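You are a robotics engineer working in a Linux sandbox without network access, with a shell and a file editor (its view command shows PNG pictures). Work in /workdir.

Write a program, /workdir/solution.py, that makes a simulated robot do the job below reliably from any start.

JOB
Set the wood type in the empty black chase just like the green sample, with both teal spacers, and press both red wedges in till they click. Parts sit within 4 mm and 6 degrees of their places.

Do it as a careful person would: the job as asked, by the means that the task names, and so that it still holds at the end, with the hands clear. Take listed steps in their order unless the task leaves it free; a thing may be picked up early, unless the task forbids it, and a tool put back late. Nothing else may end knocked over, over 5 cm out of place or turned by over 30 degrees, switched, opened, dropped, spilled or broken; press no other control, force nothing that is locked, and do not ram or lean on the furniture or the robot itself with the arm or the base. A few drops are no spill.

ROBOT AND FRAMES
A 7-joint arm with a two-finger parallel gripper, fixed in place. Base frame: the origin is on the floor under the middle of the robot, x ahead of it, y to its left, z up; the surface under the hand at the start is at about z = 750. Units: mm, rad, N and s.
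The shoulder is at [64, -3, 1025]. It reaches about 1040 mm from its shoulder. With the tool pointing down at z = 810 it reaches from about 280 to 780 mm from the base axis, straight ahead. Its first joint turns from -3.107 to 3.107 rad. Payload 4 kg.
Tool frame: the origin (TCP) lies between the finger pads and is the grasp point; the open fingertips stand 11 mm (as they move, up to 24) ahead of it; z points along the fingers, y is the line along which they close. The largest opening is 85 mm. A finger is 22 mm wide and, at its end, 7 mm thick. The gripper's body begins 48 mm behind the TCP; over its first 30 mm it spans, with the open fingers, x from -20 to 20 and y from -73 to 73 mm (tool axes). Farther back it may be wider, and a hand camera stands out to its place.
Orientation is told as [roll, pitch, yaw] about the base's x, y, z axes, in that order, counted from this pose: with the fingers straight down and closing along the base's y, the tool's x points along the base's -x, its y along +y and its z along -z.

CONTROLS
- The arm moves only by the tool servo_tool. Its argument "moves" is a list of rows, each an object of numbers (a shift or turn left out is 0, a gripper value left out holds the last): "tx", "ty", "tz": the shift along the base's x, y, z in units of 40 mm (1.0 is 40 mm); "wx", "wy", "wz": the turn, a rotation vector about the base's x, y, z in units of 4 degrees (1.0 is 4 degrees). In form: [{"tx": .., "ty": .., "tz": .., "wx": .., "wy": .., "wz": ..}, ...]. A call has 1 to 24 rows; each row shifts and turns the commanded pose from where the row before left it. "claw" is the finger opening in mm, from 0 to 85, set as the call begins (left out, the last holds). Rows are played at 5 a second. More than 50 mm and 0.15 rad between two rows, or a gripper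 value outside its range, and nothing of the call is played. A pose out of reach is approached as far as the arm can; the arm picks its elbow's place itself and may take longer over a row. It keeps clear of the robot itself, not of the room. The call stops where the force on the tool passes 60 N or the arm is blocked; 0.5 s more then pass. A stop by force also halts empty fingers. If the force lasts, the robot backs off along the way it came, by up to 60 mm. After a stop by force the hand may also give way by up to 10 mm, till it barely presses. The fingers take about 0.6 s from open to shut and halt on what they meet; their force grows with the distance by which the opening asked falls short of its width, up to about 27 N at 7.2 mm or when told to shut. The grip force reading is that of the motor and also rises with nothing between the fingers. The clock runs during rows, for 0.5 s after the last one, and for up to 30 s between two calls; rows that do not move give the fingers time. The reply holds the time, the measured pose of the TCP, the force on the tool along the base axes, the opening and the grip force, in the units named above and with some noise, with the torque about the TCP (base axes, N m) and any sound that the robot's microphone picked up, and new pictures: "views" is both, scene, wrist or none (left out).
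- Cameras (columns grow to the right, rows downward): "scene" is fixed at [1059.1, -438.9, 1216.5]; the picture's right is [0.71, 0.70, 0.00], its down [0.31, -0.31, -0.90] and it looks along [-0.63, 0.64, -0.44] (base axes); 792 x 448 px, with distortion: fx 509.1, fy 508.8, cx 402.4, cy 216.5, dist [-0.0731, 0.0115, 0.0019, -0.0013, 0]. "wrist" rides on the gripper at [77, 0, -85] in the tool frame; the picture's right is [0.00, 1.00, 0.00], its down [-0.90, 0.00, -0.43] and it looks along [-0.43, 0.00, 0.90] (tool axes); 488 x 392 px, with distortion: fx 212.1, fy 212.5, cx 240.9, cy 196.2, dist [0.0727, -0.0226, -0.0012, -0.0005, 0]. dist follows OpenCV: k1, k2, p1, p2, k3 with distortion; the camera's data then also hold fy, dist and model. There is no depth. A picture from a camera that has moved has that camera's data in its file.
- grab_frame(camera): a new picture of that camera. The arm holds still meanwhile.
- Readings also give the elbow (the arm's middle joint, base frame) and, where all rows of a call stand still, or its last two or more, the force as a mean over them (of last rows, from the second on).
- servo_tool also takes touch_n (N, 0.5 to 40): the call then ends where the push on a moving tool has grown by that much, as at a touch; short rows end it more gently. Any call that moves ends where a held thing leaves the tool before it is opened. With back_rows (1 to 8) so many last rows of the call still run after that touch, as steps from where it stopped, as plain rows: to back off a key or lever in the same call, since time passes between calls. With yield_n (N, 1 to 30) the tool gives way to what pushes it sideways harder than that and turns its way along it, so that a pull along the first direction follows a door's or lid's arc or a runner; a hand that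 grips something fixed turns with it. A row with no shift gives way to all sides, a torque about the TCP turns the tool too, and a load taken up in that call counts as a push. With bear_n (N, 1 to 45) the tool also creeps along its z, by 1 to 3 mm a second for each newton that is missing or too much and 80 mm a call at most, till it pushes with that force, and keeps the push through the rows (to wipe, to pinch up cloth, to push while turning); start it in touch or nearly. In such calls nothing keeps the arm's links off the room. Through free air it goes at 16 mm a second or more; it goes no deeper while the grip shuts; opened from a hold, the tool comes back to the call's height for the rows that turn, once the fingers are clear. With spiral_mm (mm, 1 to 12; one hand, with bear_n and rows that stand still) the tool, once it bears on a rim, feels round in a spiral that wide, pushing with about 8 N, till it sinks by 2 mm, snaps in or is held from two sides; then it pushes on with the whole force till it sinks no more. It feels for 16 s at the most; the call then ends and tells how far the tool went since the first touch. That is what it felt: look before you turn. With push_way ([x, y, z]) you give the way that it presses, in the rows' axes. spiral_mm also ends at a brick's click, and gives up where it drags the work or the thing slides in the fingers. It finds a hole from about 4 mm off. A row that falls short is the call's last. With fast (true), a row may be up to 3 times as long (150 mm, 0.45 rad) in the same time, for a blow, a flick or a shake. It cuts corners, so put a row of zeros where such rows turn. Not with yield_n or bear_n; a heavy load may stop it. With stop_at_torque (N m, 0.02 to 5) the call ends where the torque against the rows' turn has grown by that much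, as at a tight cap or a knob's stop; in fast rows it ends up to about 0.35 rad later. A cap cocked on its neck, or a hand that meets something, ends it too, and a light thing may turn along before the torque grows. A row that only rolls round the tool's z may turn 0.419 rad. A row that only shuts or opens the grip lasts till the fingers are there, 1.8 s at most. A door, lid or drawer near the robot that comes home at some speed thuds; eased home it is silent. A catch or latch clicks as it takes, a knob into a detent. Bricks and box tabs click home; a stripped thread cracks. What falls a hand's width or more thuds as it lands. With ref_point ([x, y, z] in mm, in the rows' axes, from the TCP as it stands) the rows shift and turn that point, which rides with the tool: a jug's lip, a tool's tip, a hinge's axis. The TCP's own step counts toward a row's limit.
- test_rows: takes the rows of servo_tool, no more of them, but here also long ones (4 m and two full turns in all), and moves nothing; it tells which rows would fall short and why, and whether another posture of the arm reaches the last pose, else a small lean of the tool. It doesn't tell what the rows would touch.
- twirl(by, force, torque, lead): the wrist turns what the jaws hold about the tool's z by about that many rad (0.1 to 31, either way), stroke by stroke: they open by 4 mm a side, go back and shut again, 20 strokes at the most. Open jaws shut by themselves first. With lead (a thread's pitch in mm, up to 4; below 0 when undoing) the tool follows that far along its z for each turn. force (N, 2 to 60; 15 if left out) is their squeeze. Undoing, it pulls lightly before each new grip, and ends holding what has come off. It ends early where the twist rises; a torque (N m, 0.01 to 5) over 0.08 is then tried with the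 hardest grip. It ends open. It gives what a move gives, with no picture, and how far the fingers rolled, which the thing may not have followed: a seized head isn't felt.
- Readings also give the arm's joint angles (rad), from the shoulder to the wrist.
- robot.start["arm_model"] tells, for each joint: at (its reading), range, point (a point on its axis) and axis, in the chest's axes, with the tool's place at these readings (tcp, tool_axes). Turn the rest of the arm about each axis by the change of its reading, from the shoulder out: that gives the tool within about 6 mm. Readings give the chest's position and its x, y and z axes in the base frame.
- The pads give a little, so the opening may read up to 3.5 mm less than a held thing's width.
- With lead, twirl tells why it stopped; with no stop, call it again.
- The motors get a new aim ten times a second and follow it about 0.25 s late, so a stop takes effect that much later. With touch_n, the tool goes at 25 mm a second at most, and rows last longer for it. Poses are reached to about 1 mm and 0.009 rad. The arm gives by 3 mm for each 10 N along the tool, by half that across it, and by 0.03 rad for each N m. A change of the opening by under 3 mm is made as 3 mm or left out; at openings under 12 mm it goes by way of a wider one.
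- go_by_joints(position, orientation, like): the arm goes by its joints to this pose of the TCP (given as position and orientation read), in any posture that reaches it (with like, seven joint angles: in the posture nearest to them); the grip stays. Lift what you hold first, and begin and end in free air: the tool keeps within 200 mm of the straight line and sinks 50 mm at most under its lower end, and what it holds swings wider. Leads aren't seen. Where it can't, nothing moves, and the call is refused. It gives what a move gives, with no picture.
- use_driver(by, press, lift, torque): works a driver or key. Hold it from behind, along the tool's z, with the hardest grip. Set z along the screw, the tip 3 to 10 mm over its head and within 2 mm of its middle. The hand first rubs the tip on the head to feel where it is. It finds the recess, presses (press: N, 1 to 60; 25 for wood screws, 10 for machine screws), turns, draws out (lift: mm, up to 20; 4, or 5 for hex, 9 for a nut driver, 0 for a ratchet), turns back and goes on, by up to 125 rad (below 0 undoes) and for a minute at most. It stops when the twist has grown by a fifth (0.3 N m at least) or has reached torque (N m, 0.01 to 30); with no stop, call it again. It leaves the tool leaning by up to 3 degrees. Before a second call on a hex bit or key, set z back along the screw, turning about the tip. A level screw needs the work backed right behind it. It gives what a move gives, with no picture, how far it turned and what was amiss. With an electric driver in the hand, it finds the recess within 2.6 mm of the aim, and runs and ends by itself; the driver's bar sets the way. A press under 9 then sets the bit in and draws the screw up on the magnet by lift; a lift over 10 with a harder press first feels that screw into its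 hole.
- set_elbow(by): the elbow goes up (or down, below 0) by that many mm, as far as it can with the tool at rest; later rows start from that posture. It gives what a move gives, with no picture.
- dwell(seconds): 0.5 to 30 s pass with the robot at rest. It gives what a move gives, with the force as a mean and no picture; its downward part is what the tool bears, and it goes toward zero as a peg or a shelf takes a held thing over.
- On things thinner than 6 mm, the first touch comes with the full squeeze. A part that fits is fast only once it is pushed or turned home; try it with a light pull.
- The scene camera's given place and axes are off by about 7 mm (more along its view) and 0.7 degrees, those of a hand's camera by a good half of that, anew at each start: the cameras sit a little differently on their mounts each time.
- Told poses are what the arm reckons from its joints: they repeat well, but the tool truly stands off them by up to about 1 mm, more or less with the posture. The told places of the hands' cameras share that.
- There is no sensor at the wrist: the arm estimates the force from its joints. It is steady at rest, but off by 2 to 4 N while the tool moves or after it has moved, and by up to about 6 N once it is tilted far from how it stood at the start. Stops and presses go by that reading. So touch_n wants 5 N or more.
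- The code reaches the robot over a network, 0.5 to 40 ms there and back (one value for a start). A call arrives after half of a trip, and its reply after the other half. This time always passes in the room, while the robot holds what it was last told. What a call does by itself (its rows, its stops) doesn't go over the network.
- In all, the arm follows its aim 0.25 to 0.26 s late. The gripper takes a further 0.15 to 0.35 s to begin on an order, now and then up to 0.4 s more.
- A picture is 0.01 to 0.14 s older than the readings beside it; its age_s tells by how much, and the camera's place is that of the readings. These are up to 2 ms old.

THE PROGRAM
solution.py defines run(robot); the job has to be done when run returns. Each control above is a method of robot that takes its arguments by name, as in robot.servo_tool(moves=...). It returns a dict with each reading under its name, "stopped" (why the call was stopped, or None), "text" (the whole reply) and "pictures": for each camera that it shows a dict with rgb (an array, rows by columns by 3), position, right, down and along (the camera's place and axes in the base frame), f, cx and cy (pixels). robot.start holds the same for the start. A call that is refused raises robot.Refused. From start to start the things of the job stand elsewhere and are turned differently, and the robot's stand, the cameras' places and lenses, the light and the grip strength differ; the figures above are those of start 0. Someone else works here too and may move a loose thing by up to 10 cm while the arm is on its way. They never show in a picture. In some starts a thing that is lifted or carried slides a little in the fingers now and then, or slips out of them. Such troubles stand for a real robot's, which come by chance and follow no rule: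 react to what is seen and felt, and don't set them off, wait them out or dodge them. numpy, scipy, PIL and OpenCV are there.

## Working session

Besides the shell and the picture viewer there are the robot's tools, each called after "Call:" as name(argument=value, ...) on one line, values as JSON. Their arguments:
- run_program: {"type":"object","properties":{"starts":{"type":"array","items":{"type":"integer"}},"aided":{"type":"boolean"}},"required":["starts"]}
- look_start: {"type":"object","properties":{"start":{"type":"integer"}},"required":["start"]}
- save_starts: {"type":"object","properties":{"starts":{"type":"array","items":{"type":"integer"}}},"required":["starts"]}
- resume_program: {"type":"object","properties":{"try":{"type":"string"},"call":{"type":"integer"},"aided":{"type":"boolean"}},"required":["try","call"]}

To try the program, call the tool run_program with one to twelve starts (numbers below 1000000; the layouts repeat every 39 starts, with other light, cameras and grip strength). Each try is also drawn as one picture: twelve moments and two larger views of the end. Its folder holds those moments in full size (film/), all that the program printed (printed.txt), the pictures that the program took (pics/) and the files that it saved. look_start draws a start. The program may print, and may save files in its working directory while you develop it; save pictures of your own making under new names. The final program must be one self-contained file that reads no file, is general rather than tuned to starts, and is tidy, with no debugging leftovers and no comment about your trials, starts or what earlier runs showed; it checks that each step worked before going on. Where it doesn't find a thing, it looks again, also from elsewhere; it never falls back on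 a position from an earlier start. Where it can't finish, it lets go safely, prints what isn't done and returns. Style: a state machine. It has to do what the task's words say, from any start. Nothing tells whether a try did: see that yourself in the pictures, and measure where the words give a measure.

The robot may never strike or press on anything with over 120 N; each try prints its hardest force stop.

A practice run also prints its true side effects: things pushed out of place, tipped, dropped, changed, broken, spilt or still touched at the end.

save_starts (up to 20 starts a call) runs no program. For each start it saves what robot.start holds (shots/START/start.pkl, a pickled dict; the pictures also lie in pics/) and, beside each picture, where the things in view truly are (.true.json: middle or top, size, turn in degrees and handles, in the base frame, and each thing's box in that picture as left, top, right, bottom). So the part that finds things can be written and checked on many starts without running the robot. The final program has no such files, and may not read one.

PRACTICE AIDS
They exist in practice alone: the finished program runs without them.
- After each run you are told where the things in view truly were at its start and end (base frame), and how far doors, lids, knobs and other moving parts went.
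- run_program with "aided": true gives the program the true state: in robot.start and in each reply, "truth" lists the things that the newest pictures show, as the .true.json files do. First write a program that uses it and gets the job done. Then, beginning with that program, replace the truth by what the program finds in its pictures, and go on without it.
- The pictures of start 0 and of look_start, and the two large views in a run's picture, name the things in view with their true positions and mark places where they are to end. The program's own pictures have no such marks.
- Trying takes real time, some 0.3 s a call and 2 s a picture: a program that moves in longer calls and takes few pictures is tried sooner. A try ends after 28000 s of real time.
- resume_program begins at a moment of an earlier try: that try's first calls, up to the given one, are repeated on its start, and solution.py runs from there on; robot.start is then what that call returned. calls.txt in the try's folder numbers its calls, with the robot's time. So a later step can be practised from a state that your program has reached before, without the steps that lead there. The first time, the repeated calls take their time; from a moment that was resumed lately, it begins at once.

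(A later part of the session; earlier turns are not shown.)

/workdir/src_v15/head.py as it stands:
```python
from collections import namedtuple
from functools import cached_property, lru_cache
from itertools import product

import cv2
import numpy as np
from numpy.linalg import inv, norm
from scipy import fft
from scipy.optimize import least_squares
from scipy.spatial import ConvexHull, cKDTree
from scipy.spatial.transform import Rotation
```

View /workdir/tmp/a.png

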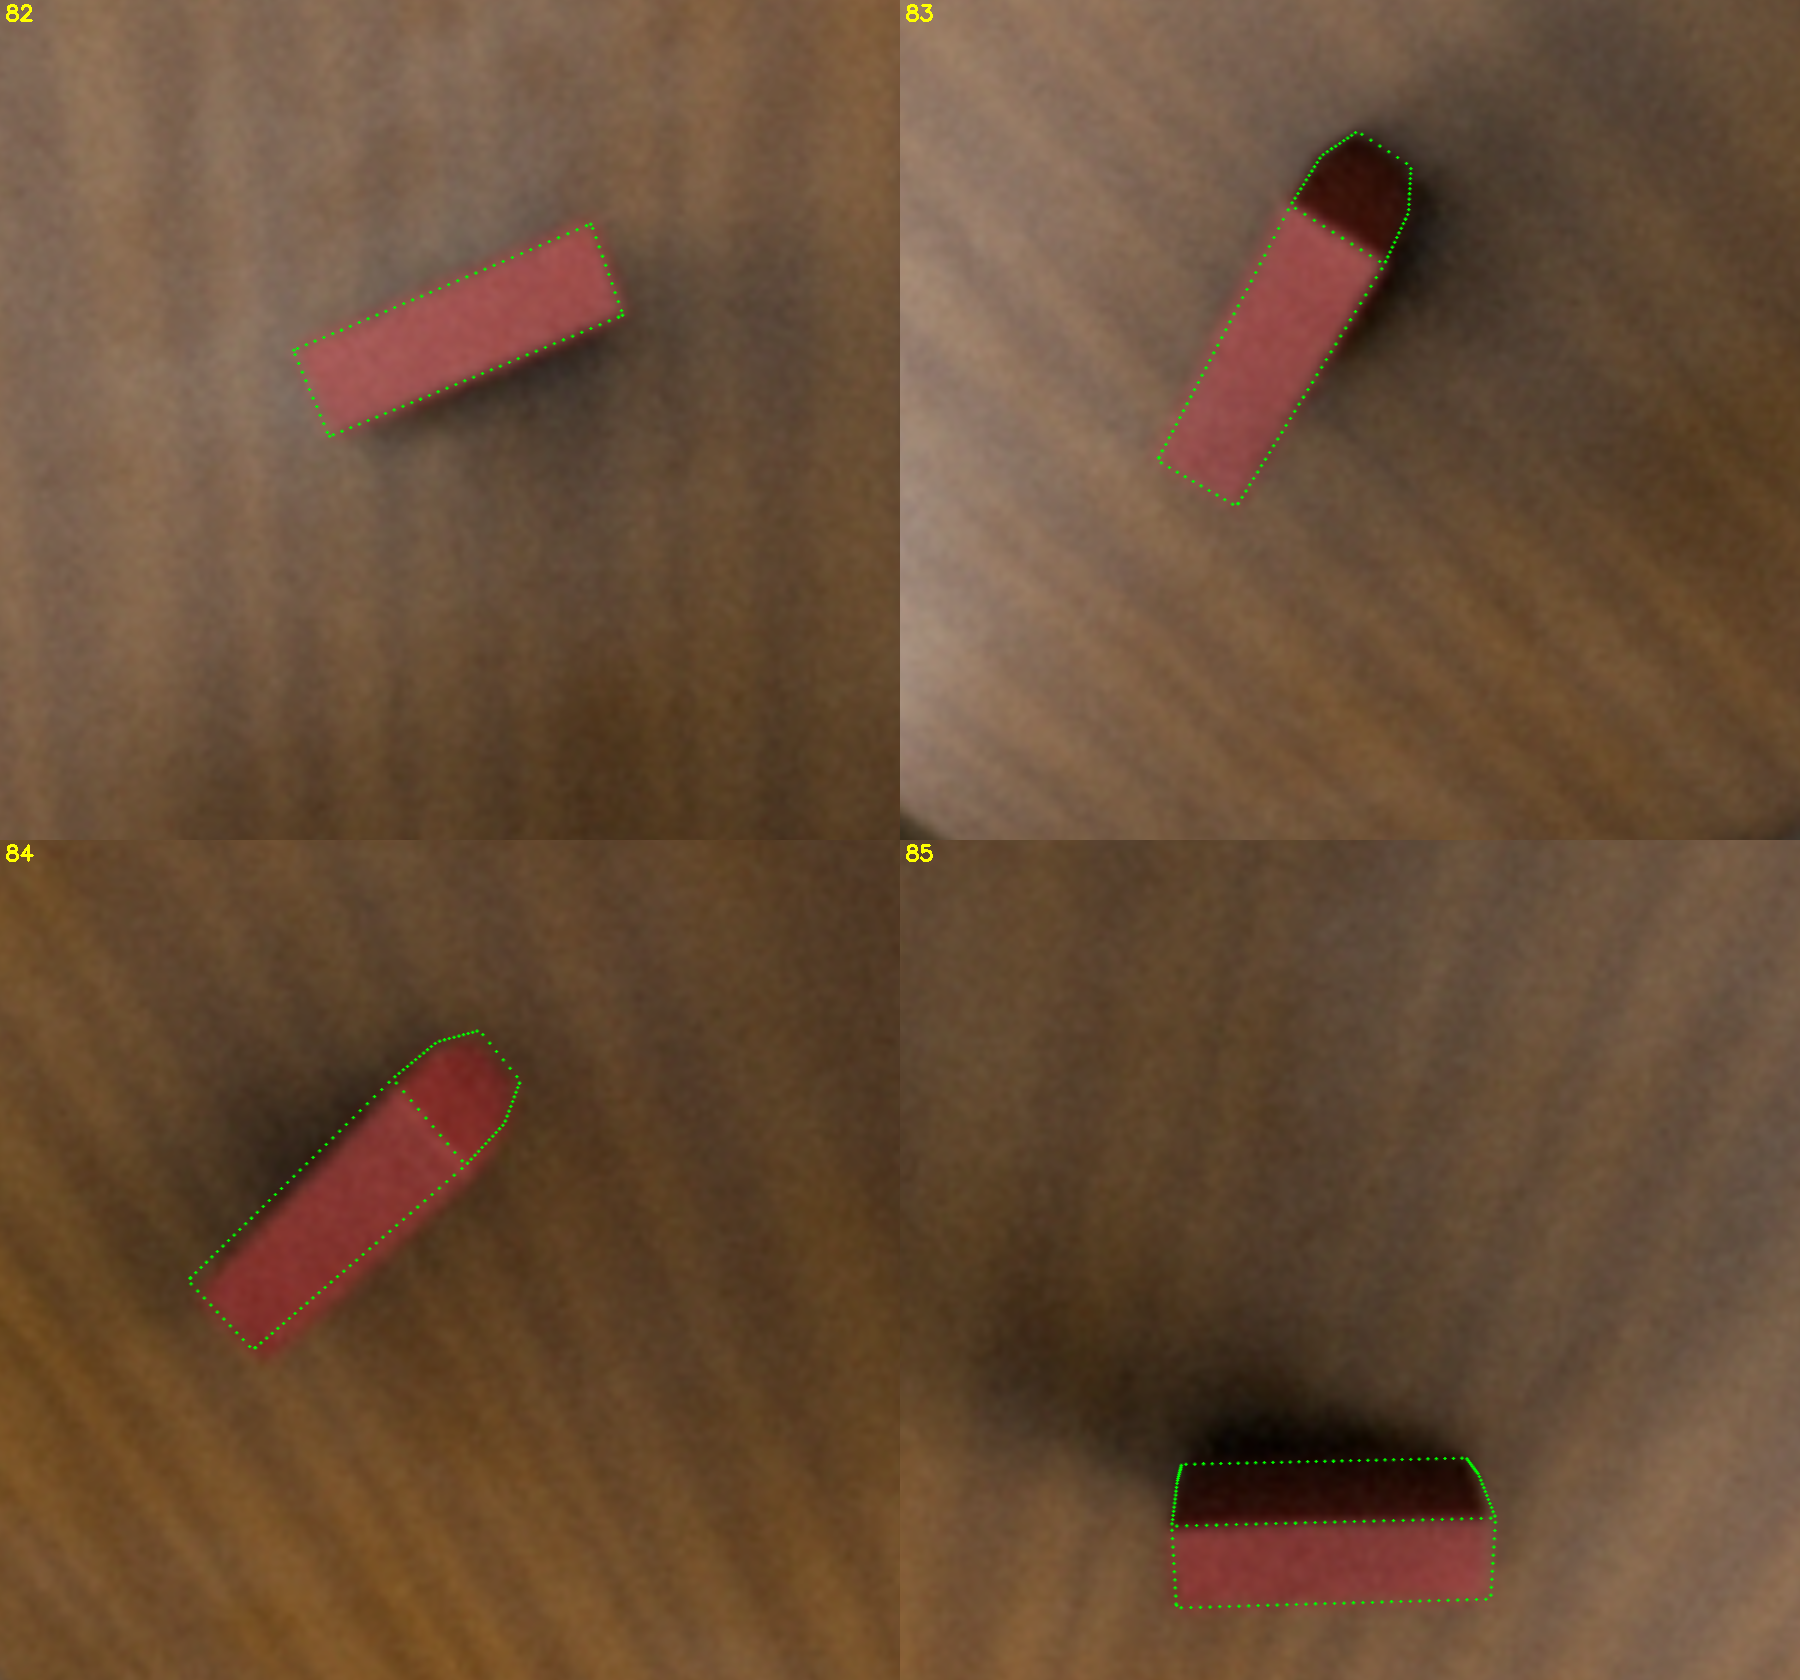

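```bash
cd /workdir && wc -l src/*.py && cat final.sh mk.sh && cat src/head.py src/z_dbg.py src/a_geom.py
```

```text
  165 src/a_geom.py
   46 src/b_model.py
  208 src/c_view.py
  171 src/d_things.py
  144 src/e_arm.py
  182 src/f_find.py
  219 src/g_plan.py
  264 src/h_eyes.py
   20 src/head.py
  435 src/i_job.py
   11 src/x_survey.py
   37 src/z_dbg.py
 1902 total
#!/bin/bash
cd /workdir; ./build.sh tmp/full.py head a_geom b_model c_view d_things e_arm f_find g_plan h_eyes i_job && grep -v '#DBG$' tmp/full.py > ${1:-solution.py} && python -c "import ast,sys; ast.parse(open('${1:-solution.py}').read())"
#!/bin/bash
cd /workdir; ./build.sh solution.py head z_dbg a_geom b_model c_view d_things e_arm f_find g_plan h_eyes i_job && python -c "import solution"
"""Set wood type in a chase after a sample, and lock it up with two wedges.

The hand camera finds every thing by fitting a model of its edges to the pictures. The order of
the type is read from the sample. Each part is looked at before it is gripped, in the jaws, and
in its place; one that has moved or fallen is searched for and, if need be, set upright again.
The class Job at the end is the state machine. Units are mm, rad and N; poses are 4 x 4 matrices.
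"""

import copy
from collections import namedtuple
from functools import cached_property, lru_cache
from itertools import islice, product

import cv2
import numpy as np
from numpy.linalg import inv, norm
from scipy import fft
from scipy.optimize import least_squares
from scipy.spatial import ConvexHull, cKDTree
from scipy.spatial.transform import Rotation
import pickle as _pk, time as _tm, os as _os, glob as _gl
_DBG={}
def _fmt(a):
    if isinstance(a,np.ndarray): return '['+' '.join('%.1f'%x for x in a.ravel())+']'
    if isinstance(a,(float,np.floating)): return '%.2f'%a
    return str(a)
def dbg(*a):
    with open('debug.txt','a') as f: f.write(' '.join(_fmt(x) for x in a)+'\n')
def dbg_diff(a,b):
    return untwist(inv(a)@b)*[1,1,1,57.3,57.3,57.3]
def dbg_snap(eyes,view):
    n=_DBG['n']=_DBG.get('n',0)+1
    dbg('snap',n,'cpu',_tm.process_time())
    with open('states.pkl','ab') as f: _pk.dump((n,view.told,view.gap,eyes.mount.copy(),[(t.kind,t.pose,t.seat is not None) for t in eyes.things]),f)
FORCE_P=0.0
STICK_ONLY=False
def dbg_hold(job):
    with open('holds.pkl','ab') as f: _pk.dump((_DBG['n'],job.part.kind,job.part.pose),f)
def dbg_drop(job,end):
    rng=_DBG.setdefault('rng',np.random.default_rng(int(abs(job.chase.pose[0,3])*1000)))
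    done=_DBG.setdefault('dropped',[])
    if STICK_ONLY and not done:
        done.append(job.part)
        P=job.held(); mid=frame(job.part.middle); ax=P[:3,0]
        opts=[shift(z=45)@mid@spin(*s*0.95*ax)@inv(mid)@job.arm.pose for s in (-1,1)]
        job.arm.move(shift(z=45)@job.arm.pose,min(opts,key=job.arm.strain))
        job.arm.move(shift(z=-35)@job.arm.pose)
        job.arm.set_gap(45); job.arm.rise(job.arm.pose[2,3]+50); job.arm.aim=0.0; job.arm.set_gap(0)
        raise Trouble('forced roll')
    if done.count(job.part)<1 and rng.random()<FORCE_P:
        done.append(job.part)
        rows=job.arm.rows([end],25.0)[:-2]; n=len(rows)
        k=max(0,n-2-int(rng.integers(0,4))) if rng.random()<0.75 else int(rng.integers(0,n))
        if k: job.arm.call(rows[:k])
        job.arm.call(rows[k:k+4],claw=job.arm.gap+8)
        job.arm.aim=0.0
        raise Trouble('forced drop')
# ---------------------------------------------------------------- geometry

UP = np.array([0.0, 0.0, 1.0])


def turn(vector):
    """Rotation matrix, or a stack of them, of a rotation vector."""
    return Rotation.from_rotvec(vector).as_matrix()


def turn_vector(matrix):
    return Rotation.from_matrix(matrix).as_rotvec()


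def frame(position=(0, 0, 0), rotation=None):
    pose = np.eye(4)
    pose[:3, 3] = position
    if rotation is not None:
        pose[:3, :3] = rotation
    return pose


def shift(x=0.0, y=0.0, z=0.0):
    return frame((x, y, z))


def spin(x=0.0, y=0.0, z=0.0):
    return frame(rotation=turn([x, y, z]))


def twist(vector):
    """Pose, or a stack of poses, of [shift, rotation vector]."""
    vector = np.asarray(vector, float)
    pose = np.zeros(vector.shape[:-1] + (4, 4))
    pose[..., :3, :3] = turn(vector[..., 3:])
    pose[..., :3, 3] = vector[..., :3]
    pose[..., 3, 3] = 1
    return pose


def untwist(pose):
    return np.r_[pose[:3, 3], turn_vector(pose[:3, :3])]


def carry(pose, points):
    """Points of a frame as seen from its parent; pose may be a stack."""
    return points @ np.swapaxes(pose[..., :3, :3], -1, -2) + (
        pose[..., None, :3, 3] if pose.ndim > 2 else pose[:3, 3])


def unit(vectors):
    return vectors / np.maximum(norm(vectors, axis=-1, keepdims=True), 1e-9)


def wrap(angle):
    return (angle + np.pi) % (2 * np.pi) - np.pi


def heading(pose):
    return np.arctan2(pose[1, 0], pose[0, 0])


def nearest_axis(vector):
    """The signed coordinate axis that lies nearest to a vector."""
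    return np.sign(vector) * (np.arange(3) == np.abs(vector).argmax())


def turn_onto(a, b):
    """The shortest turn, as a vector, that takes one unit vector onto another."""
    return unit(np.cross(a, b)) * np.arccos(np.clip(a @ b, -1, 1))


def grid(*axes):
    return np.stack(np.meshgrid(*axes, indexing="ij"), -1).reshape(-1, len(axes))


def span(half, step):
    count = int(round(half / step))
    return np.arange(-count, count + 1) * step


class Solid:
    """A convex prism: an outline in two axes, drawn out along the third."""

    def __init__(self, outline, low, high, axis=2):
        outline = np.array(outline, float)
        near, far = (np.insert(outline, axis, end, axis=1) for end in (low, high))
        self.corners = np.vstack([near, far])
        self.lines = loop(near) + loop(far) + list(zip(near, far))
        self.planes = np.unique(ConvexHull(self.corners).equations.round(6), axis=0)

    def depth(self, points):
        """How far the points lie inside; below zero outside."""
        return -(points @ self.planes[:, :3].T + self.planes[:, 3]).max(-1)

    def skin(self, step):
        """Yield the normal of each face that is square to an axis, with points on that face."""
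        low, high = self.corners.min(0), self.corners.max(0)
        for axis, (sign, end) in product(range(3), ((-1, low), (1, high))):
            axes = [np.linspace(a + 1.5, b - 1.5, int((b - a) / step) + 2)
                    for a, b in zip(low, high)]
            axes[axis] = [end[axis]]
            points = grid(*axes)
            yield sign * np.eye(3)[axis], points[self.depth(points) > -1.0]

    def crossing(self, points, ways, margin):
        """After how many ways from each point its line enters and leaves the widened solid."""
        start = points @ self.planes[:, :3].T + self.planes[:, 3] - margin
        rate = ways @ self.planes[:, :3].T
        rate[np.abs(rate) < 1e-9] = 1e-9
        cross = -start / rate
        return np.where(rate < 0, cross, -np.inf).max(-1), np.where(rate > 0, cross, np.inf).min(-1)

    def hides(self, points, eye, margin):
        enter, leave = self.crossing(points, eye - points, margin)
        return np.maximum(enter, 0) < np.minimum(leave, 1)


def loop(points):
    return list(zip(points, np.roll(points, -1, 0)))


def box(x0, x1, y0, y1, z0, z1):
    return Solid([(x0, y0), (x1, y0), (x1, y1), (x0, y1)], z0, z1)


def level(outline, z):
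    return loop(np.insert(np.array(outline, float), 2, z, axis=1))


def sample_lines(lines, step):
    """Points along the lines, with each one's direction and its line's number."""
    points, ways, numbers = [], [], []
    for number, (a, b) in enumerate(lines):
        count = max(1, int(round(norm(b - a) / step)))
        points += [a + (b - a) * (k + 0.5) / count for k in range(count)]
        ways += [unit(b - a)] * count
        numbers += [number] * count
    return np.array(points), np.array(ways), np.array(numbers)


class Shape:
    """A rigid thing: its solids, the bulk to keep clear of, and the edges and paints that show.

    A swatch is the name of a paint, a face's normal and points of that paint on the face.
    """

    def __init__(self, solids, lines, step, swatches, bulk=None, inked=0):
        self.solids, self.bulk, self.swatches = solids, bulk or solids, swatches
        self.paint = swatches[0][0]
        self.points, self.ways, self.numbers = sample_lines(lines, step)
        self.inked = self.numbers < inked
        self.corners = np.vstack([solid.corners for solid in self.bulk])
        self.size = np.ptp(self.corners, axis=0)
        self.middle = (self.corners.max(0) + self.corners.min(0)) / 2
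        self.radius = norm(self.size) / 2

    def outline(self, pose):
        return carry(pose, self.corners)

    def edges(self, pose, eye):
        """The edge points in the base frame; ink runs down the sides that face the eye."""
        outward = np.cross(self.ways, UP)
        facing = ((carry(inv(pose), eye) - self.points) * outward).sum(1) > 0
        return carry(pose, self.points - np.outer(self.inked & facing, 2.2 * UP))
```

```bash
cd /workdir && cat src/b_model.py src/c_view.py
```

```text
# ---------------------------------------------------------------- the hand

DOWN = np.diag([-1.0, 1.0, -1.0, 1.0])      # the tool's axes with the fingers straight down
ROW_UNITS = np.array([40.0] * 3 + [np.radians(4)] * 3)
LATTICE = turn([0, 0, np.pi / 4])           # the arm stands at whole millimetres along these axes
CAMERA = frame((77, 0, -85), Rotation.from_matrix(np.array(
    [[0, 1, 0], [-0.903, 0, -0.43], [-0.43, 0, 0.903]]).T).as_matrix())
NUDGE_SIZES = np.array([0.1] * 3 + [0.001] * 3)
NUDGES = twist(np.diag(NUDGE_SIZES))


def fingertip(gap):
    """How far the fingertips stand ahead of the TCP at an opening."""
    return 11 + 55.4 * (np.sqrt(1 - (gap / 114.3 - 0.085) ** 2) - 0.752)


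@lru_cache(maxsize=None)
def _finger_solids(gap):
    half, tip = gap / 2, fingertip(gap)
    solids = [box(-20, 20, -44, 44, -105, -48)]
    linkage = [(half + 1, tip - 42), (half + 12, tip - 37), (half + 33, tip - 43),
               (0.15 * gap + 64, tip - 108), (5, -80)]
    for side in (-1, 1):
        solids += [box(-11, 11, side * half, side * (half + 7), tip - 38, tip),
                   box(-8, 8, side * (half + 7), side * (half + 13), tip - 38, tip - 6),
                   Solid([(side * y, z) for y, z in linkage], -20, 20, axis=0)]
    return solids


def finger_solids(gap):
    return _finger_solids(round(gap))


HAND_BULK = [box(-20, 20, -44, 44, -105, -48), box(-57, -20, -17, 17, -121, -83),
             Solid([(53, -103), (91, -85), (101, -108), (63, -126)], -22, 22, axis=1),
             box(-48, 83, -48, 48, -200, -140)]


@lru_cache(maxsize=None)
def hand_points(gap):
    """Points on the hand, and how high above the table each has to stay."""
    fingers, bulk = (np.vstack([np.vstack([sample_lines(solid.lines, step)[0], solid.corners])
                                for solid in solids])
                     for solids, step in ((finger_solids(gap)[1:], 3.5), (HAND_BULK, 8.0)))
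    points = np.vstack([fingers, bulk])
    return points, np.interp(fingertip(gap) - points[:, 2], [12, 60], [1.0, 22.0])
# ---------------------------------------------------------------- pictures

GAMMA = 1.35                # undoes the way in which blur widens what is bright


def gradients(image):
    """How an image changes from column to column, and from row to row."""
    return cv2.Sobel(image, -1, 1, 0) / 8, cv2.Sobel(image, -1, 0, 1) / 8


class View:
    """One picture of the hand camera, with the pose it was taken from."""

    def __init__(self, picture, gap, mount):
        self.image = np.asarray(picture["rgb"], np.float32)
        axes = np.array([picture["right"], picture["down"], picture["along"]], float).T
        self.told = frame(picture["position"], Rotation.from_matrix(axes).as_matrix())
        self.tool = self.told @ inv(CAMERA)
        self.focal = np.array([picture["f"], picture.get("fy", picture["f"])], float)
        self.centre = np.array([picture["cx"], picture["cy"]], float)
        self.dist = np.array(picture.get("dist", [0] * 5), float)
        self.gap = gap
        self.mount = mount

    @property
    def pose(self):
        return self.told @ self.mount

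    @property
    def eye(self):
        return self.pose[:3, 3]

    def project(self, points):
        local = carry(inv(self.pose), points)
        flat = local[..., :2] / np.maximum(local[..., 2:], 1.0)
        x, y = flat[..., 0].clip(-1.8, 1.8), flat[..., 1].clip(-1.5, 1.5)
        k1, k2, p1, p2, k3 = self.dist
        r2 = np.minimum(x * x + y * y, 2.6)
        gain = 1 + r2 * (k1 + r2 * (k2 + r2 * k3))
        return np.stack([x * gain + 2 * p1 * x * y + p2 * (r2 + 2 * x * x),
                         y * gain + p1 * (r2 + 2 * y * y) + 2 * p2 * x * y],
                        -1) * self.focal + self.centre

    def pixels(self, spots, source=None, mode=cv2.INTER_CUBIC):
        spots = spots.astype(np.float32)
        return cv2.remap(self.image if source is None else source, spots[..., 0], spots[..., 1],
                         mode, borderMode=cv2.BORDER_REPLICATE)

    def colours(self, points):
        """The picture's colours at the points, as an image of one row."""
        return self.pixels(self.project(points)[None], mode=cv2.INTER_LINEAR)

    @cached_property
    def clear(self):
        """Mask of the pixels that the hand leaves free."""
        mask = np.zeros(self.image.shape[:2], np.uint8)
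        mask[3:-3, 3:-3] = 1
        for solid in finger_solids(self.gap):
            points = sample_lines(solid.lines, 6.0)[0]
            points = carry(self.tool, np.vstack([points, solid.corners]))
            spots = self.project(points[carry(inv(self.pose), points)[:, 2] > 15])
            cv2.fillConvexPoly(mask, cv2.convexHull(spots.round().astype(np.int32)), 0)
        return cv2.erode(mask, np.ones((5, 5)))

    def without(self, bodies):
        """This view with the edges of the (shape, pose)s left out of its clear part."""
        view = copy.copy(self)
        view.clear = self.clear.copy()
        for shape, pose in bodies:
            points = shape.edges(pose, self.eye)
            seen = self.sees(points, [(shape, pose)])
            spots, normals = self.normals(points[seen], shape.ways[seen] @ pose[:3, :3].T)
            shown = np.abs((self.look_up(self.slopes, spots) * normals).sum(1)) > 0.4
            for spot in np.rint(spots[shown]).astype(int).tolist():
                cv2.circle(view.clear, spot, 2, 0, -1)
        view.slopes = self.slopes * view.clear[..., None]
        return view

    def look_up(self, table, spots):
        columns = np.rint(spots[..., 0]).astype(int).clip(0, table.shape[1] - 1)
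        rows = np.rint(spots[..., 1]).astype(int).clip(0, table.shape[0] - 1)
        return table[rows, columns]

    def sees(self, points, blockers=()):
        """Which points are in the picture, hidden neither by the hand nor by (shape, pose)s."""
        spots = self.project(points)
        height, width = self.image.shape[:2]
        seen = ((spots > 4) & (spots < [width - 5, height - 5])).all(-1)
        groups = [(finger_solids(self.gap), self.tool, 1.2)]
        groups += [(shape.solids, pose, -0.05) for shape, pose in blockers]
        for solids, pose, margin in groups:
            back = inv(pose)
            local, eye = carry(back, points), carry(back, self.eye)
            for solid in solids:
                seen[seen] = ~solid.hides(local[seen], eye, margin)
        return seen

    @cached_property
    def slopes(self):
        """Direction of the colour edges, of length 1 where they are strong."""
        dx, dy = gradients(cv2.GaussianBlur(self.image, (0, 0), 0.9))
        xx, xy, yy = (dx * dx).sum(2), (dx * dy).sum(2), (dy * dy).sum(2)
        angle = 0.5 * np.arctan2(2 * xy, xx - yy)
        power = np.hypot(2 * xy, xx - yy)
        strength = power / (power + 36) * self.clear
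        return np.dstack([np.cos(angle), np.sin(angle)]) * strength[..., None]

    @lru_cache(maxsize=4)
    def flat(self, x, y, height, half, step):
        """The picture laid on a level plane: the cells, their colours, and their edges.

        An edge is given as a vector at twice its normal's angle, of length 1 where it is strong.
        """
        axis = span(half, step)
        cells = grid(x + axis, y + axis, [height]).reshape(len(axis), len(axis), 3)
        spots = self.project(cells)
        blur = 0.3 + 0.3 * step * self.focal[0] / (self.eye[2] - height)
        colours = self.pixels(spots, cv2.GaussianBlur(self.image, (0, 0), blur))
        dy, dx = gradients(np.log(colours.clip(0) + 30))
        field = np.dstack([(dx * dx - dy * dy).sum(2), 2 * (dx * dy).sum(2)])
        field *= (self.look_up(self.clear, spots) / (norm(field, axis=2) + 0.008))[..., None]
        return cells, colours, cv2.GaussianBlur(field, (0, 0), 0.5)

    def normals(self, points, ways):
        spots = self.project(points)
        along = unit(self.project(points + 0.5 * ways) - spots)
        return spots, along[..., ::-1] * [1, -1]

    def edges_near(self, spots, normals, reach):
        """Offset of the nearest strong edge along each normal, and its contrast."""
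        steps = span(reach + 1, 0.5)
        line = spots[:, None] + steps[:, None] * normals[:, None]
        along = (normals[:, ::-1] * [1, -1])[:, None]
        profile = sum(self.pixels(line + k * along) for k in (-1, 0, 1)) / 3
        mean = profile.mean((1, 2), keepdims=True).clip(20)
        profile = mean / GAMMA * (profile.clip(0) / mean) ** GAMMA
        slope = norm(profile[:, 2:] - profile[:, :-2], axis=2)
        left, mid, right = slope[:, :-2], slope[:, 1:-1], slope[:, 2:]
        worth = np.where((mid >= left) & (mid > right), np.sqrt(mid), 0)
        worth = worth * np.exp(-0.5 * (steps[2:-2] / reach) ** 2)
        best = np.arange(len(spots)), worth.argmax(1)
        bend = np.minimum(left[best] - 2 * mid[best] + right[best], -1e-6)
        offset = steps[2:-2][best[1]] + 0.25 * (left[best] - right[best]) / bend
        found = worth[best] > 0
        return np.where(found, offset, 0), np.where(found, mid[best], 0)


# count: how many edge points are in view; support: the share of them that the pictures show.
Fit = namedtuple("Fit", "pose support count")


def edge_matches(view, shape, pose, blockers, reach):
    """The shape's visible edge points, matched to the edges of the picture."""
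    points = shape.edges(pose, view.eye)
    grazing = unit(view.eye - carry(pose, shape.middle)) @ pose[:3, 2] < 0.35
    seen = view.sees(points, [(shape, pose), *blockers])
    chosen = np.flatnonzero(seen & ~(shape.inked & grazing))
    if len(chosen) < 4:
        return None
    spots, normals = view.normals(points[chosen], shape.ways[chosen] @ pose[:3, :3].T)
    offset, contrast = view.edges_near(spots, normals, reach)
    weight = (contrast ** 2 / (contrast ** 2 + 12 ** 2)) * (contrast > 4)
    a, b = cKDTree(spots).query_pairs(4.0, output_type="ndarray").T
    apart = np.abs(((spots[a] - spots[b]) * normals[a]).sum(1))
    crowded = ((shape.numbers[chosen[a]] != shape.numbers[chosen[b]]) & (apart > 0.6)
               & (apart < 2.6) & (np.abs((normals[a] * normals[b]).sum(1)) > 0.97))
    weight[np.r_[a[crowded], b[crowded]]] *= 0.15
    return points[chosen], normals, offset, weight


def fit(shape, pose, views, doubt, blockers=(), reaches=(3, 2, 1.5, 1.2), anchor=None, axes=None):
    """Move a shape till its edges lie on those in the pictures.

    doubt holds six standard deviations (shifts, turns) about the anchor pose, along the axes
    of the frame `axes`: by default the base's axes at the shape's middle.
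    """
    anchor = pose if anchor is None else anchor
    axes = frame(carry(anchor, shape.middle)) if axes is None else axes
    back = inv(axes)
    prior = np.diag(1 / np.array(doubt, float) ** 2)
    for reach in reaches:
        rows, gaps, weights = [np.zeros((0, 6))], [np.zeros(0)], [np.zeros(0)]
        for view in views:
            matches = edge_matches(view, shape, pose, blockers, reach)
            if matches is not None:
                points, normals, offset, weight = matches
                moved = view.project(carry(axes @ NUDGES @ back, points)) - view.project(points)
                rows.append((moved * normals).sum(2).T / NUDGE_SIZES)
                gaps.append(offset)
                weights.append(weight)
        rows, gaps, weights = np.vstack(rows), np.concatenate(gaps), np.concatenate(weights)
        drift = untwist(back @ pose @ inv(anchor) @ axes)
        step = np.zeros(6)
        for softness in (0.6, 0.4, 0.3, 0.3):
            trust = weights / (1 + ((gaps - rows @ step) / (softness * reach)) ** 2) ** 2 / 0.5 ** 2
            normal = rows.T @ (rows * trust[:, None]) + prior
            step = np.linalg.solve(normal, rows.T @ (trust * gaps) - prior @ drift)
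        pose = axes @ twist(step) @ back @ pose
    hits = (np.abs(gaps - rows @ step) < 0.7) & (weights > 0.02)
    return Fit(pose, hits.mean() if len(hits) else 0.0, len(hits))


def edge_score(view, shape, poses, seen):
    """For each of a stack of poses, how well the edge points `seen` lie on the picture's edges."""
    ways = shape.ways[seen] @ np.swapaxes(poses[:, :3, :3], 1, 2)
    spots, normals = view.normals(carry(poses, shape.points[seen]), ways)
    slopes = view.look_up(view.slopes, spots)
    return ((slopes * normals).sum(2) ** 4 / np.maximum((slopes ** 2).sum(2), 1e-3) ** 1.5).sum(1)
```

```bash
cd /workdir && cat src/d_things.py src/e_arm.py
```

```text
# ---------------------------------------------------------------- the things of the job

TABLE = 750.0
BED, RIM = 5.0, 17.0                    # heights in the chase
END, BACK, LEDGE, FRONT = 105.3, 35.3, -25.1, -34.5
POCKETS, POCKET_HALF = (-55.0, 55.0), 20.7
BODY, SHOULDER, FACE = 20.0, 20.7, 23.0     # heights of a spacer, a letter's block and its face
DEPTH = 42.0

# Middle and half width of each paint's hue in degrees, its least and its greatest saturation.
PAINTS = {"red": (358, 14, 0.3, 1), "teal": (179, 23, 0.25, 1), "green": (145, 27, 0.2, 1),
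          "wood": (40, 24, 0.17, 1), "ink": (0, 180, 0, 0.5), "iron": (0, 180, 0, 0.45),
          "steel": (0, 180, 0, 0.35), "table": (27, 22, 0.12, 1)}

# Width of each letter's block and the outlines of its mirrored face.
GLYPHS = {
    "S": (23.8, "-.5,18.4 -6,17 -8.4,13.7 -9.4,9.3 -4.9,8.3 -3.4,11.8 .1,13 3,11.7 3.8,7.8 1.9,4.8 "
                "-5.9,1.8 -9,-1.3 -10.3,-7.3 -9,-13.8 -5.2,-17.4 -.4,-18.3 4.4,-17.4 8,-14.1 "
                "9.8,-8.5 5.2,-7.2 3.4,-11.3 -.9,-12.6 -4.4,-11.3 -5.5,-7.3 -3.4,-3.7 5,-.5 "
                "7.9,2.8 8.8,8.1 7.9,13.7 4.7,17.2"),
    "N": (30.3, "13.2,18 5.7,18 -7.4,-8.9 -7.4,18 -13.2,18 -13.2,-18 -5.7,-18 7.4,8.9 7.4,-18 "
                "13.2,-18"),
    "E": (20.9, "-8.1,18 -8.1,12.1 4,12.1 4,3.2 -7.2,3.2 -7.2,-2.7 4,-2.7 4,-12.1 -8.6,-12.1 "
                "-8.6,-18 8.5,-18 8.5,18"),
    "D": (27.8, "12,18.1 1.5,18.2 -4.4,16.9 -8.9,12.9 -11.2,6.9 -11.8,0 -11,-6.9 -8.7,-12.6 "
                "-4.5,-17 1.4,-18 12,-18; 6.3,-12.1 1.5,-12.2 -2.8,-10.6 -5.1,-6.3 -6.1,0 "
                "-5.4,6.5 -2.9,10.7 1.7,12.2 6.3,12.3"),
    "R": (25.9, "11.1,18 -1.8,18 -6.4,16.6 -9.2,12.6 -9.8,6.5 -8.5,.6 -4.7,-3.2 -10.8,-18 -5,-18 "
                ".4,-4.5 6.1,-4.5 6.1,-18 11.1,-18; 6.1,1.7 -1.2,1.6 -3.7,3 -4.8,6.8 -3.9,10.7 "
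                "-.9,12.1 6.1,12.2"),
    "A": (32.0, "3.7,18 -3.7,18 -14.1,-18 -8,-18 -5.3,-9 5.3,-9 8,-18 14.1,-18; "
                "0,10.6 4.1,-3.1 -4.1,-3.1"),
    "G": (29.0, "-1,18.5 -6.9,16.6 -10.5,13.2 -12.2,8.8 -7.3,6.8 -5.1,10.7 -.8,12.2 3.6,11.1 "
                "6.1,6.8 7.1,0 6.1,-7.2 3.4,-11.1 -1.4,-12.5 -7.5,-10.2 -7.5,-4.6 -1.4,-4.6 -1.4,1 "
                "-12.7,1 -12.7,-12.5 -7.3,-17 -.3,-18.5 6.1,-16.8 10.8,-11.4 12.4,-3.6 12.5,3.7 "
                "10.3,11.9 5.8,17"),
}


def glyph_outlines(letter):
    return [np.array([pair.split(",") for pair in text.split()], float)
            for text in GLYPHS[letter][1].split(";")]


def letter_shape(letter):
    half = GLYPHS[letter][0] / 2
    body = box(-half, half, -DEPTH / 2, DEPTH / 2, 0, SHOULDER)
    face = [line for outline in glyph_outlines(letter) for line in level(outline, FACE)]
    spots = grid(span(half - 1.5, 1.0), span(DEPTH / 2 - 1.5, 1.0))
    outline, *holes = (points.astype(np.float32) for points in glyph_outlines(letter))
    inside = np.array([min([cv2.pointPolygonTest(outline, tuple(spot), True)]
                           + [-cv2.pointPolygonTest(hole, tuple(spot), True) for hole in holes])
                       for spot in spots])
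    swatches = [("ink", UP, np.insert(spots[inside > 1.2], 2, FACE, axis=1)),
                ("wood", UP, np.insert(spots[inside < -2.0], 2, SHOULDER, axis=1))]
    swatches += [("wood", normal, points) for normal, points in body.skin(3.0) if normal[2] < 1]
    relief = box(1.5 - half, half - 1.5, -18.5, 18.5, SHOULDER, FACE)
    return Shape([body], face + body.lines, 1.5, swatches, [body, relief], inked=len(face))


def spacer_shape(length, width, step):
    body = box(-length / 2, length / 2, -width / 2, width / 2, 0, BODY)
    return Shape([body], body.lines, step, [("teal", *face) for face in body.skin(4.0)])


def wedge_shape():
    """A wedge standing on its thin edge."""
    body = Solid([(-3.7, 0), (3.7, 0), (5.75, 10), (5.75, 22.8), (-5.75, 22.8), (-5.75, 10)],
                 -19.87, 19.87, axis=0)
    lines = [(a, b) for a, b in body.lines if not a[2] == b[2] == 10 or a[0] == b[0]]
    return Shape([body], lines, 1.2, [("red", *face) for face in body.skin(3.0)])


def chase_shape(filled):
    """The empty chase or the filled sample, with x along it and the wedge pockets towards -y."""
    far, side = 121.1, 51.0
    a, b = POCKETS[1] - POCKET_HALF, POCKETS[1] + POCKET_HALF
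    right = [(END, BACK), (END, LEDGE), (b, LEDGE), (b, FRONT), (a, FRONT), (a, LEDGE)]
    inner = right + [(-x, y) for x, y in reversed(right)]
    rails = [(-far, far, BACK, side), (-far, far, -side, FRONT), (-a, a, -side, LEDGE),
             (END, far, -side, side), (-far, -END, -side, side),
             (b, far, -side, LEDGE), (-far, -b, -side, LEDGE)]
    outer = [(-far, -side), (far, -side), (far, side), (-far, side)]
    solids, lines = [box(*rail, 0, RIM - 0.2) for rail in rails], level(outer, RIM - 0.2)
    tops = np.vstack([grid(span(110, 5), [-43], [RIM]), grid([-113, 113], span(40, 5), [RIM])])
    if filled:
        lines += level([(-END, LEDGE), (END, LEDGE), (END, BACK), (-END, BACK)], RIM - 0.2)[1::2]
        swatches = [("green", UP, tops), ("teal", UP, grid(span(95, 5), [-14.2], [BED + BODY])),
                    ("red", UP, grid(np.r_[-66:-43:4, 44:67:4], [-29, -27], [28]))]
        return Shape(solids + [box(-55, 55, BACK, side, RIM, 53)], lines, 3.0, swatches,
                     [box(-far, far, -side, side, 0, 32), box(-60, 60, 20, side + 15, 0, 58)])
    return Shape(solids, lines + level(inner, RIM - 0.2) + level(inner, BED + 0.3), 3.0,
                 [("iron", UP, tops), ("steel", UP, grid(span(90, 10), span(15, 7), [BED]))])


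SHAPES = {letter: letter_shape(letter) for letter in GLYPHS}
SHAPES.update(block=spacer_shape(17.7, DEPTH, 1.5), stick=spacer_shape(208.8, 13.8, 2.5),
              wedge=wedge_shape(), chase=chase_shape(False), sample=chase_shape(True))


def resting(shape, up):
    """Pose of a shape that lies at the origin on the plane z = 0, with this axis of it up."""
    pose = frame(rotation=turn(turn_onto(up, UP) if up[2] > -0.5 else [np.pi, 0, 0]))
    pose = pose @ frame(-shape.middle)
    return shift(z=-shape.outline(pose)[:, 2].min()) @ pose


def up_axis(pose):
    return nearest_axis(pose[2, :3])


def tilt(pose):
    return np.arccos(min(np.abs(pose[2, :3]).max(), 1))


def levelled(shape, pose, floor):
    """The nearest pose in which the shape lies flat on the floor."""
    middle = frame(carry(pose, shape.middle))
    pose = middle @ spin(*turn_onto(pose[:3, :3] @ up_axis(pose), UP)) @ inv(middle) @ pose
    return shift(z=floor - shape.outline(pose)[:, 2].min()) @ pose


def about_middle(shape, pose, axis):
    """The pose turned by 180 degrees about one of the shape's own axes through its middle."""
    return pose @ frame(shape.middle) @ spin(*np.pi * axis) @ frame(-shape.middle)


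class Thing:
    """A thing on the table, and what is known of it."""

    def __init__(self, kind):
        self.kind, self.shape = kind, SHAPES[kind]
        self.spacer = self.shape.paint == "teal"
        self.pose = None        # where it was last seen
        self.up = np.eye(3)[1 if kind == "wedge" else 2]    # which of its axes points up
        self.goal = None        # where it is to end, in the chase's frame
        self.seat = None        # where it sits in the chase, once it is set
        self.tries = self.presses = 0

    @property
    def middle(self):
        return carry(self.pose, self.shape.middle)

    @property
    def top(self):
        return self.shape.outline(self.pose)[:, 2].max()

    @property
    def body(self):
        return self.shape, self.pose

    @property
    def faces(self):
        """The axes that may point up after a fall, without those that look alike."""
        x, y, z = np.eye(3)
        return {"stick": [z, y], "block": [z, x, y], "wedge": [y, z, -z, x]}.get(
            self.kind, [z, x, -x, y, -y, -z])

    def flips(self, up):
        """How many quarter turns set the thing upright when this axis of it points up."""
        if up[2] > 0 or (self.spacer and up[2]):
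            return 0
        return 2 if up[2] or (self.kind == "stick" and up[1]) else 1

    def alike(self, pose):
        """The upright poses that cannot be told from this one."""
        return [pose] if self.kind in GLYPHS else [pose, pose @ spin(z=np.pi)]

    def covers(self, point, margin):
        return (np.abs(carry(inv(self.pose), point) - self.shape.middle)
                < self.shape.size / 2 + margin).all()
# ---------------------------------------------------------------- the arm

class Trouble(Exception):
    """A step did not go as planned."""


class Arm:
    """Moves the tool through poses, and keeps the latest readings."""

    def __init__(self, robot):
        self.robot = robot
        self.read(robot.start)
        self.aim = self.gap
        model = robot.start["arm_model"]
        joints = np.array(model["point"], float)
        self.shoulder = (np.r_[joints[0, :2], joints[1, 2]] @ np.array(robot.start["chest axes"])
                         + robot.start["chest position"])
        self.upper, self.fore = norm(joints[3] - joints[1]), norm(joints[5] - joints[3])
        self.hand = norm(model["tcp"] - joints[5])

    def read(self, reply):
        rotation = Rotation.from_euler("xyz", reply["orientation"]).as_matrix()
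        self.pose = frame(reply["position"], rotation) @ DOWN
        self.gap = reply["finger_gap"]
        self.force = np.array(reply.get("mean force", reply["contact_force"]), float)
        self.joints = np.array(reply["joint angles"])
        self.stopped = reply["stopped"]
        self.clicked = any(word in str(reply.get("heard")) for word in ("snap", "click"))
        if self.stopped or reply.get('heard'): dbg('REPLY', self.stopped, reply.get('heard'), 't', reply['time'], self.pose[:3, 3], self.gap)  #DBG

    @property
    def holding(self):
        return self.aim == 0 and self.gap > 3

    def azimuth(self, point):
        return np.arctan2(point[1] - self.shoulder[1], point[0] - self.shoulder[0])

    def compose(self, position, lean, roll):
        """Tool pose; at a roll of zero the camera is on the side away from the robot."""
        yaw = self.azimuth(position) + roll - np.pi
        return frame(position, turn(lean) @ turn([0, 0, yaw])) @ DOWN

    def decompose(self, pose):
        """Position, lean and roll of a tool pose."""
        lean = turn_onto(-UP, pose[:3, 2])
        yaw = heading(spin(*-lean) @ pose @ DOWN)
        return pose[:3, 3], lean, wrap(yaw - self.azimuth(pose[:3, 3]) + np.pi)

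    def strain(self, pose):
        """Zero for an easy pose, up to 1 near the arm's limits, and more beyond them."""
        wrist = pose[:3, 3] - self.hand * pose[:3, 2] - self.shoulder
        distance, ahead = norm(wrist), unit(wrist)
        cosine = min((self.upper ** 2 + distance ** 2 - self.fore ** 2)
                     / (2 * self.upper * distance), 1)
        side = unit(np.cross(UP, ahead))
        elbow = self.upper * (cosine * ahead + np.sqrt(1 - cosine ** 2) * np.cross(ahead, side))
        forearm = unit(wrist - elbow)
        hinge = unit(np.cross(forearm, pose[:3, 2]))
        bend, swing, roll = np.arccos(np.clip(
            [forearm @ pose[:3, 2], side @ hinge, -hinge @ pose[:3, 1]], -1, 1))
        roll = max(roll, abs(self.decompose(pose)[2]))
        return max(0, 1 - (self.upper + self.fore - 7 - distance) / 25, (300 - distance) / 40,
                   (bend - 1.7) / 0.25, (0.45 - bend) / 0.25, (swing - 1.1) / 0.4,
                   (roll - 2.3) / 0.5)

    def raised(self, pose, height):
        """The pose at this height of the TCP or above, drawn in where that is beyond reach."""
        pose = shift(z=max(0, height - pose[2, 3])) @ pose
        wrist = pose[:3, 3] - self.hand * pose[:3, 2] - self.shoulder
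        spare = np.sqrt((self.upper + self.fore - 6) ** 2 - wrist[2] ** 2) - norm(wrist[:2])
        return shift(*unit(wrist[:2]) * min(spare, 0)) @ pose

    def call(self, rows, **options):
        self.aim = options.get("claw", self.aim)
        for first in range(0, len(rows), 24):
            moves = [dict(zip(("tx", "ty", "tz", "wx", "wy", "wz"), (row / ROW_UNITS).tolist()))
                     for row in rows[first:first + 24]]
            self.read(self.robot.servo_tool(moves=moves, **options))
            if self.stopped:
                break

    def between(self, start, end, count):
        """That many tool poses on the way from one to another, the last being the end."""
        ends = self.decompose(start), self.decompose(end)
        return [self.compose(*(a + (b - a) * part for a, b in zip(*ends)))
                for part in np.arange(1, count + 1) / count]

    def rows(self, targets, step):
        """Rows through the targets, each moved to the nearest place where the arm can stand."""
        rows, last = [], self.pose
        for target in targets:
            steps = np.rint(LATTICE.T @ (target[:3, 3] - self.pose[:3, 3]))
            target = frame(self.pose[:3, 3] + LATTICE @ steps, target[:3, :3])
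            way, lean, roll = (norm(b - a) for a, b in zip(*map(self.decompose, (last, target))))
            line = np.linspace(last[:2, 3], target[:2, 3]) - self.shoulder[:2]
            swing = way / norm(line, axis=1).min()
            count = int(max(way / step, (lean + roll + swing) / min(0.13, step / 80))) + 1
            for pose in self.between(last, target, count):
                rows.append(np.r_[pose[:3, 3] - last[:3, 3],
                                  turn_vector(pose[:3, :3] @ last[:3, :3].T)])
                last = pose
            rows += [np.zeros(6)] * 2
        return rows

    def move(self, *targets, step=35.0, **options):
        self.call(self.rows(targets, step), **options)
        if self.stopped or norm(self.pose[:3, 3] - targets[-1][:3, 3]) > 12:
            raise Trouble(f"the arm did not get there ({self.stopped})")

    def travel(self, target, height, **options):
        """Go up to a height of the TCP, across, and down to the target."""
        low = [pose for pose in (self.pose, target) if pose[2, 3] < height - 2]
        self.move(*(self.raised(pose, height) for pose in low), target, **options)

    def feel(self, *targets, step=4.0, push=6.0):
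        """Move gently; tells whether a touch ended the move."""
        self.call(self.rows(targets, step), touch_n=push)
        touched = bool(self.stopped)
        if touched:
            self.call([np.zeros(6)])
        return touched

    def rise(self, height, step=12.0):
        """Go straight up till the TCP is at least that high."""
        if height > self.pose[2, 3] + 0.5:
            self.call(self.rows([self.raised(self.pose, height)], step))

    def set_gap(self, gap):
        self.call([np.zeros(6)] * 3, claw=float(gap))

    def unwind(self):
        """Roll the wrist to the middle of its range, and bring the arm into its plain posture."""
        self.call([np.r_[0, 0, 0, 0, 0, -self.joints[6] / 24]] * 24)
        azimuth = float(self.azimuth(self.pose[:3, 3]))
        self.read(self.robot.go_by_joints(
            position=self.pose[:3, 3].tolist(), orientation=[0.0, 0.0, wrap(azimuth - np.pi)],
            like=[azimuth, 0.4, 0.0, 1.5, 0.0, 1.3, 0.0]))

    def lift_elbow(self):
        if abs(self.joints[2]) > 0.6:
            self.read(self.robot.set_elbow(by=200))

    def picture(self):
        return self.robot.grab_frame(camera="wrist")["pictures"]["wrist"]
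```

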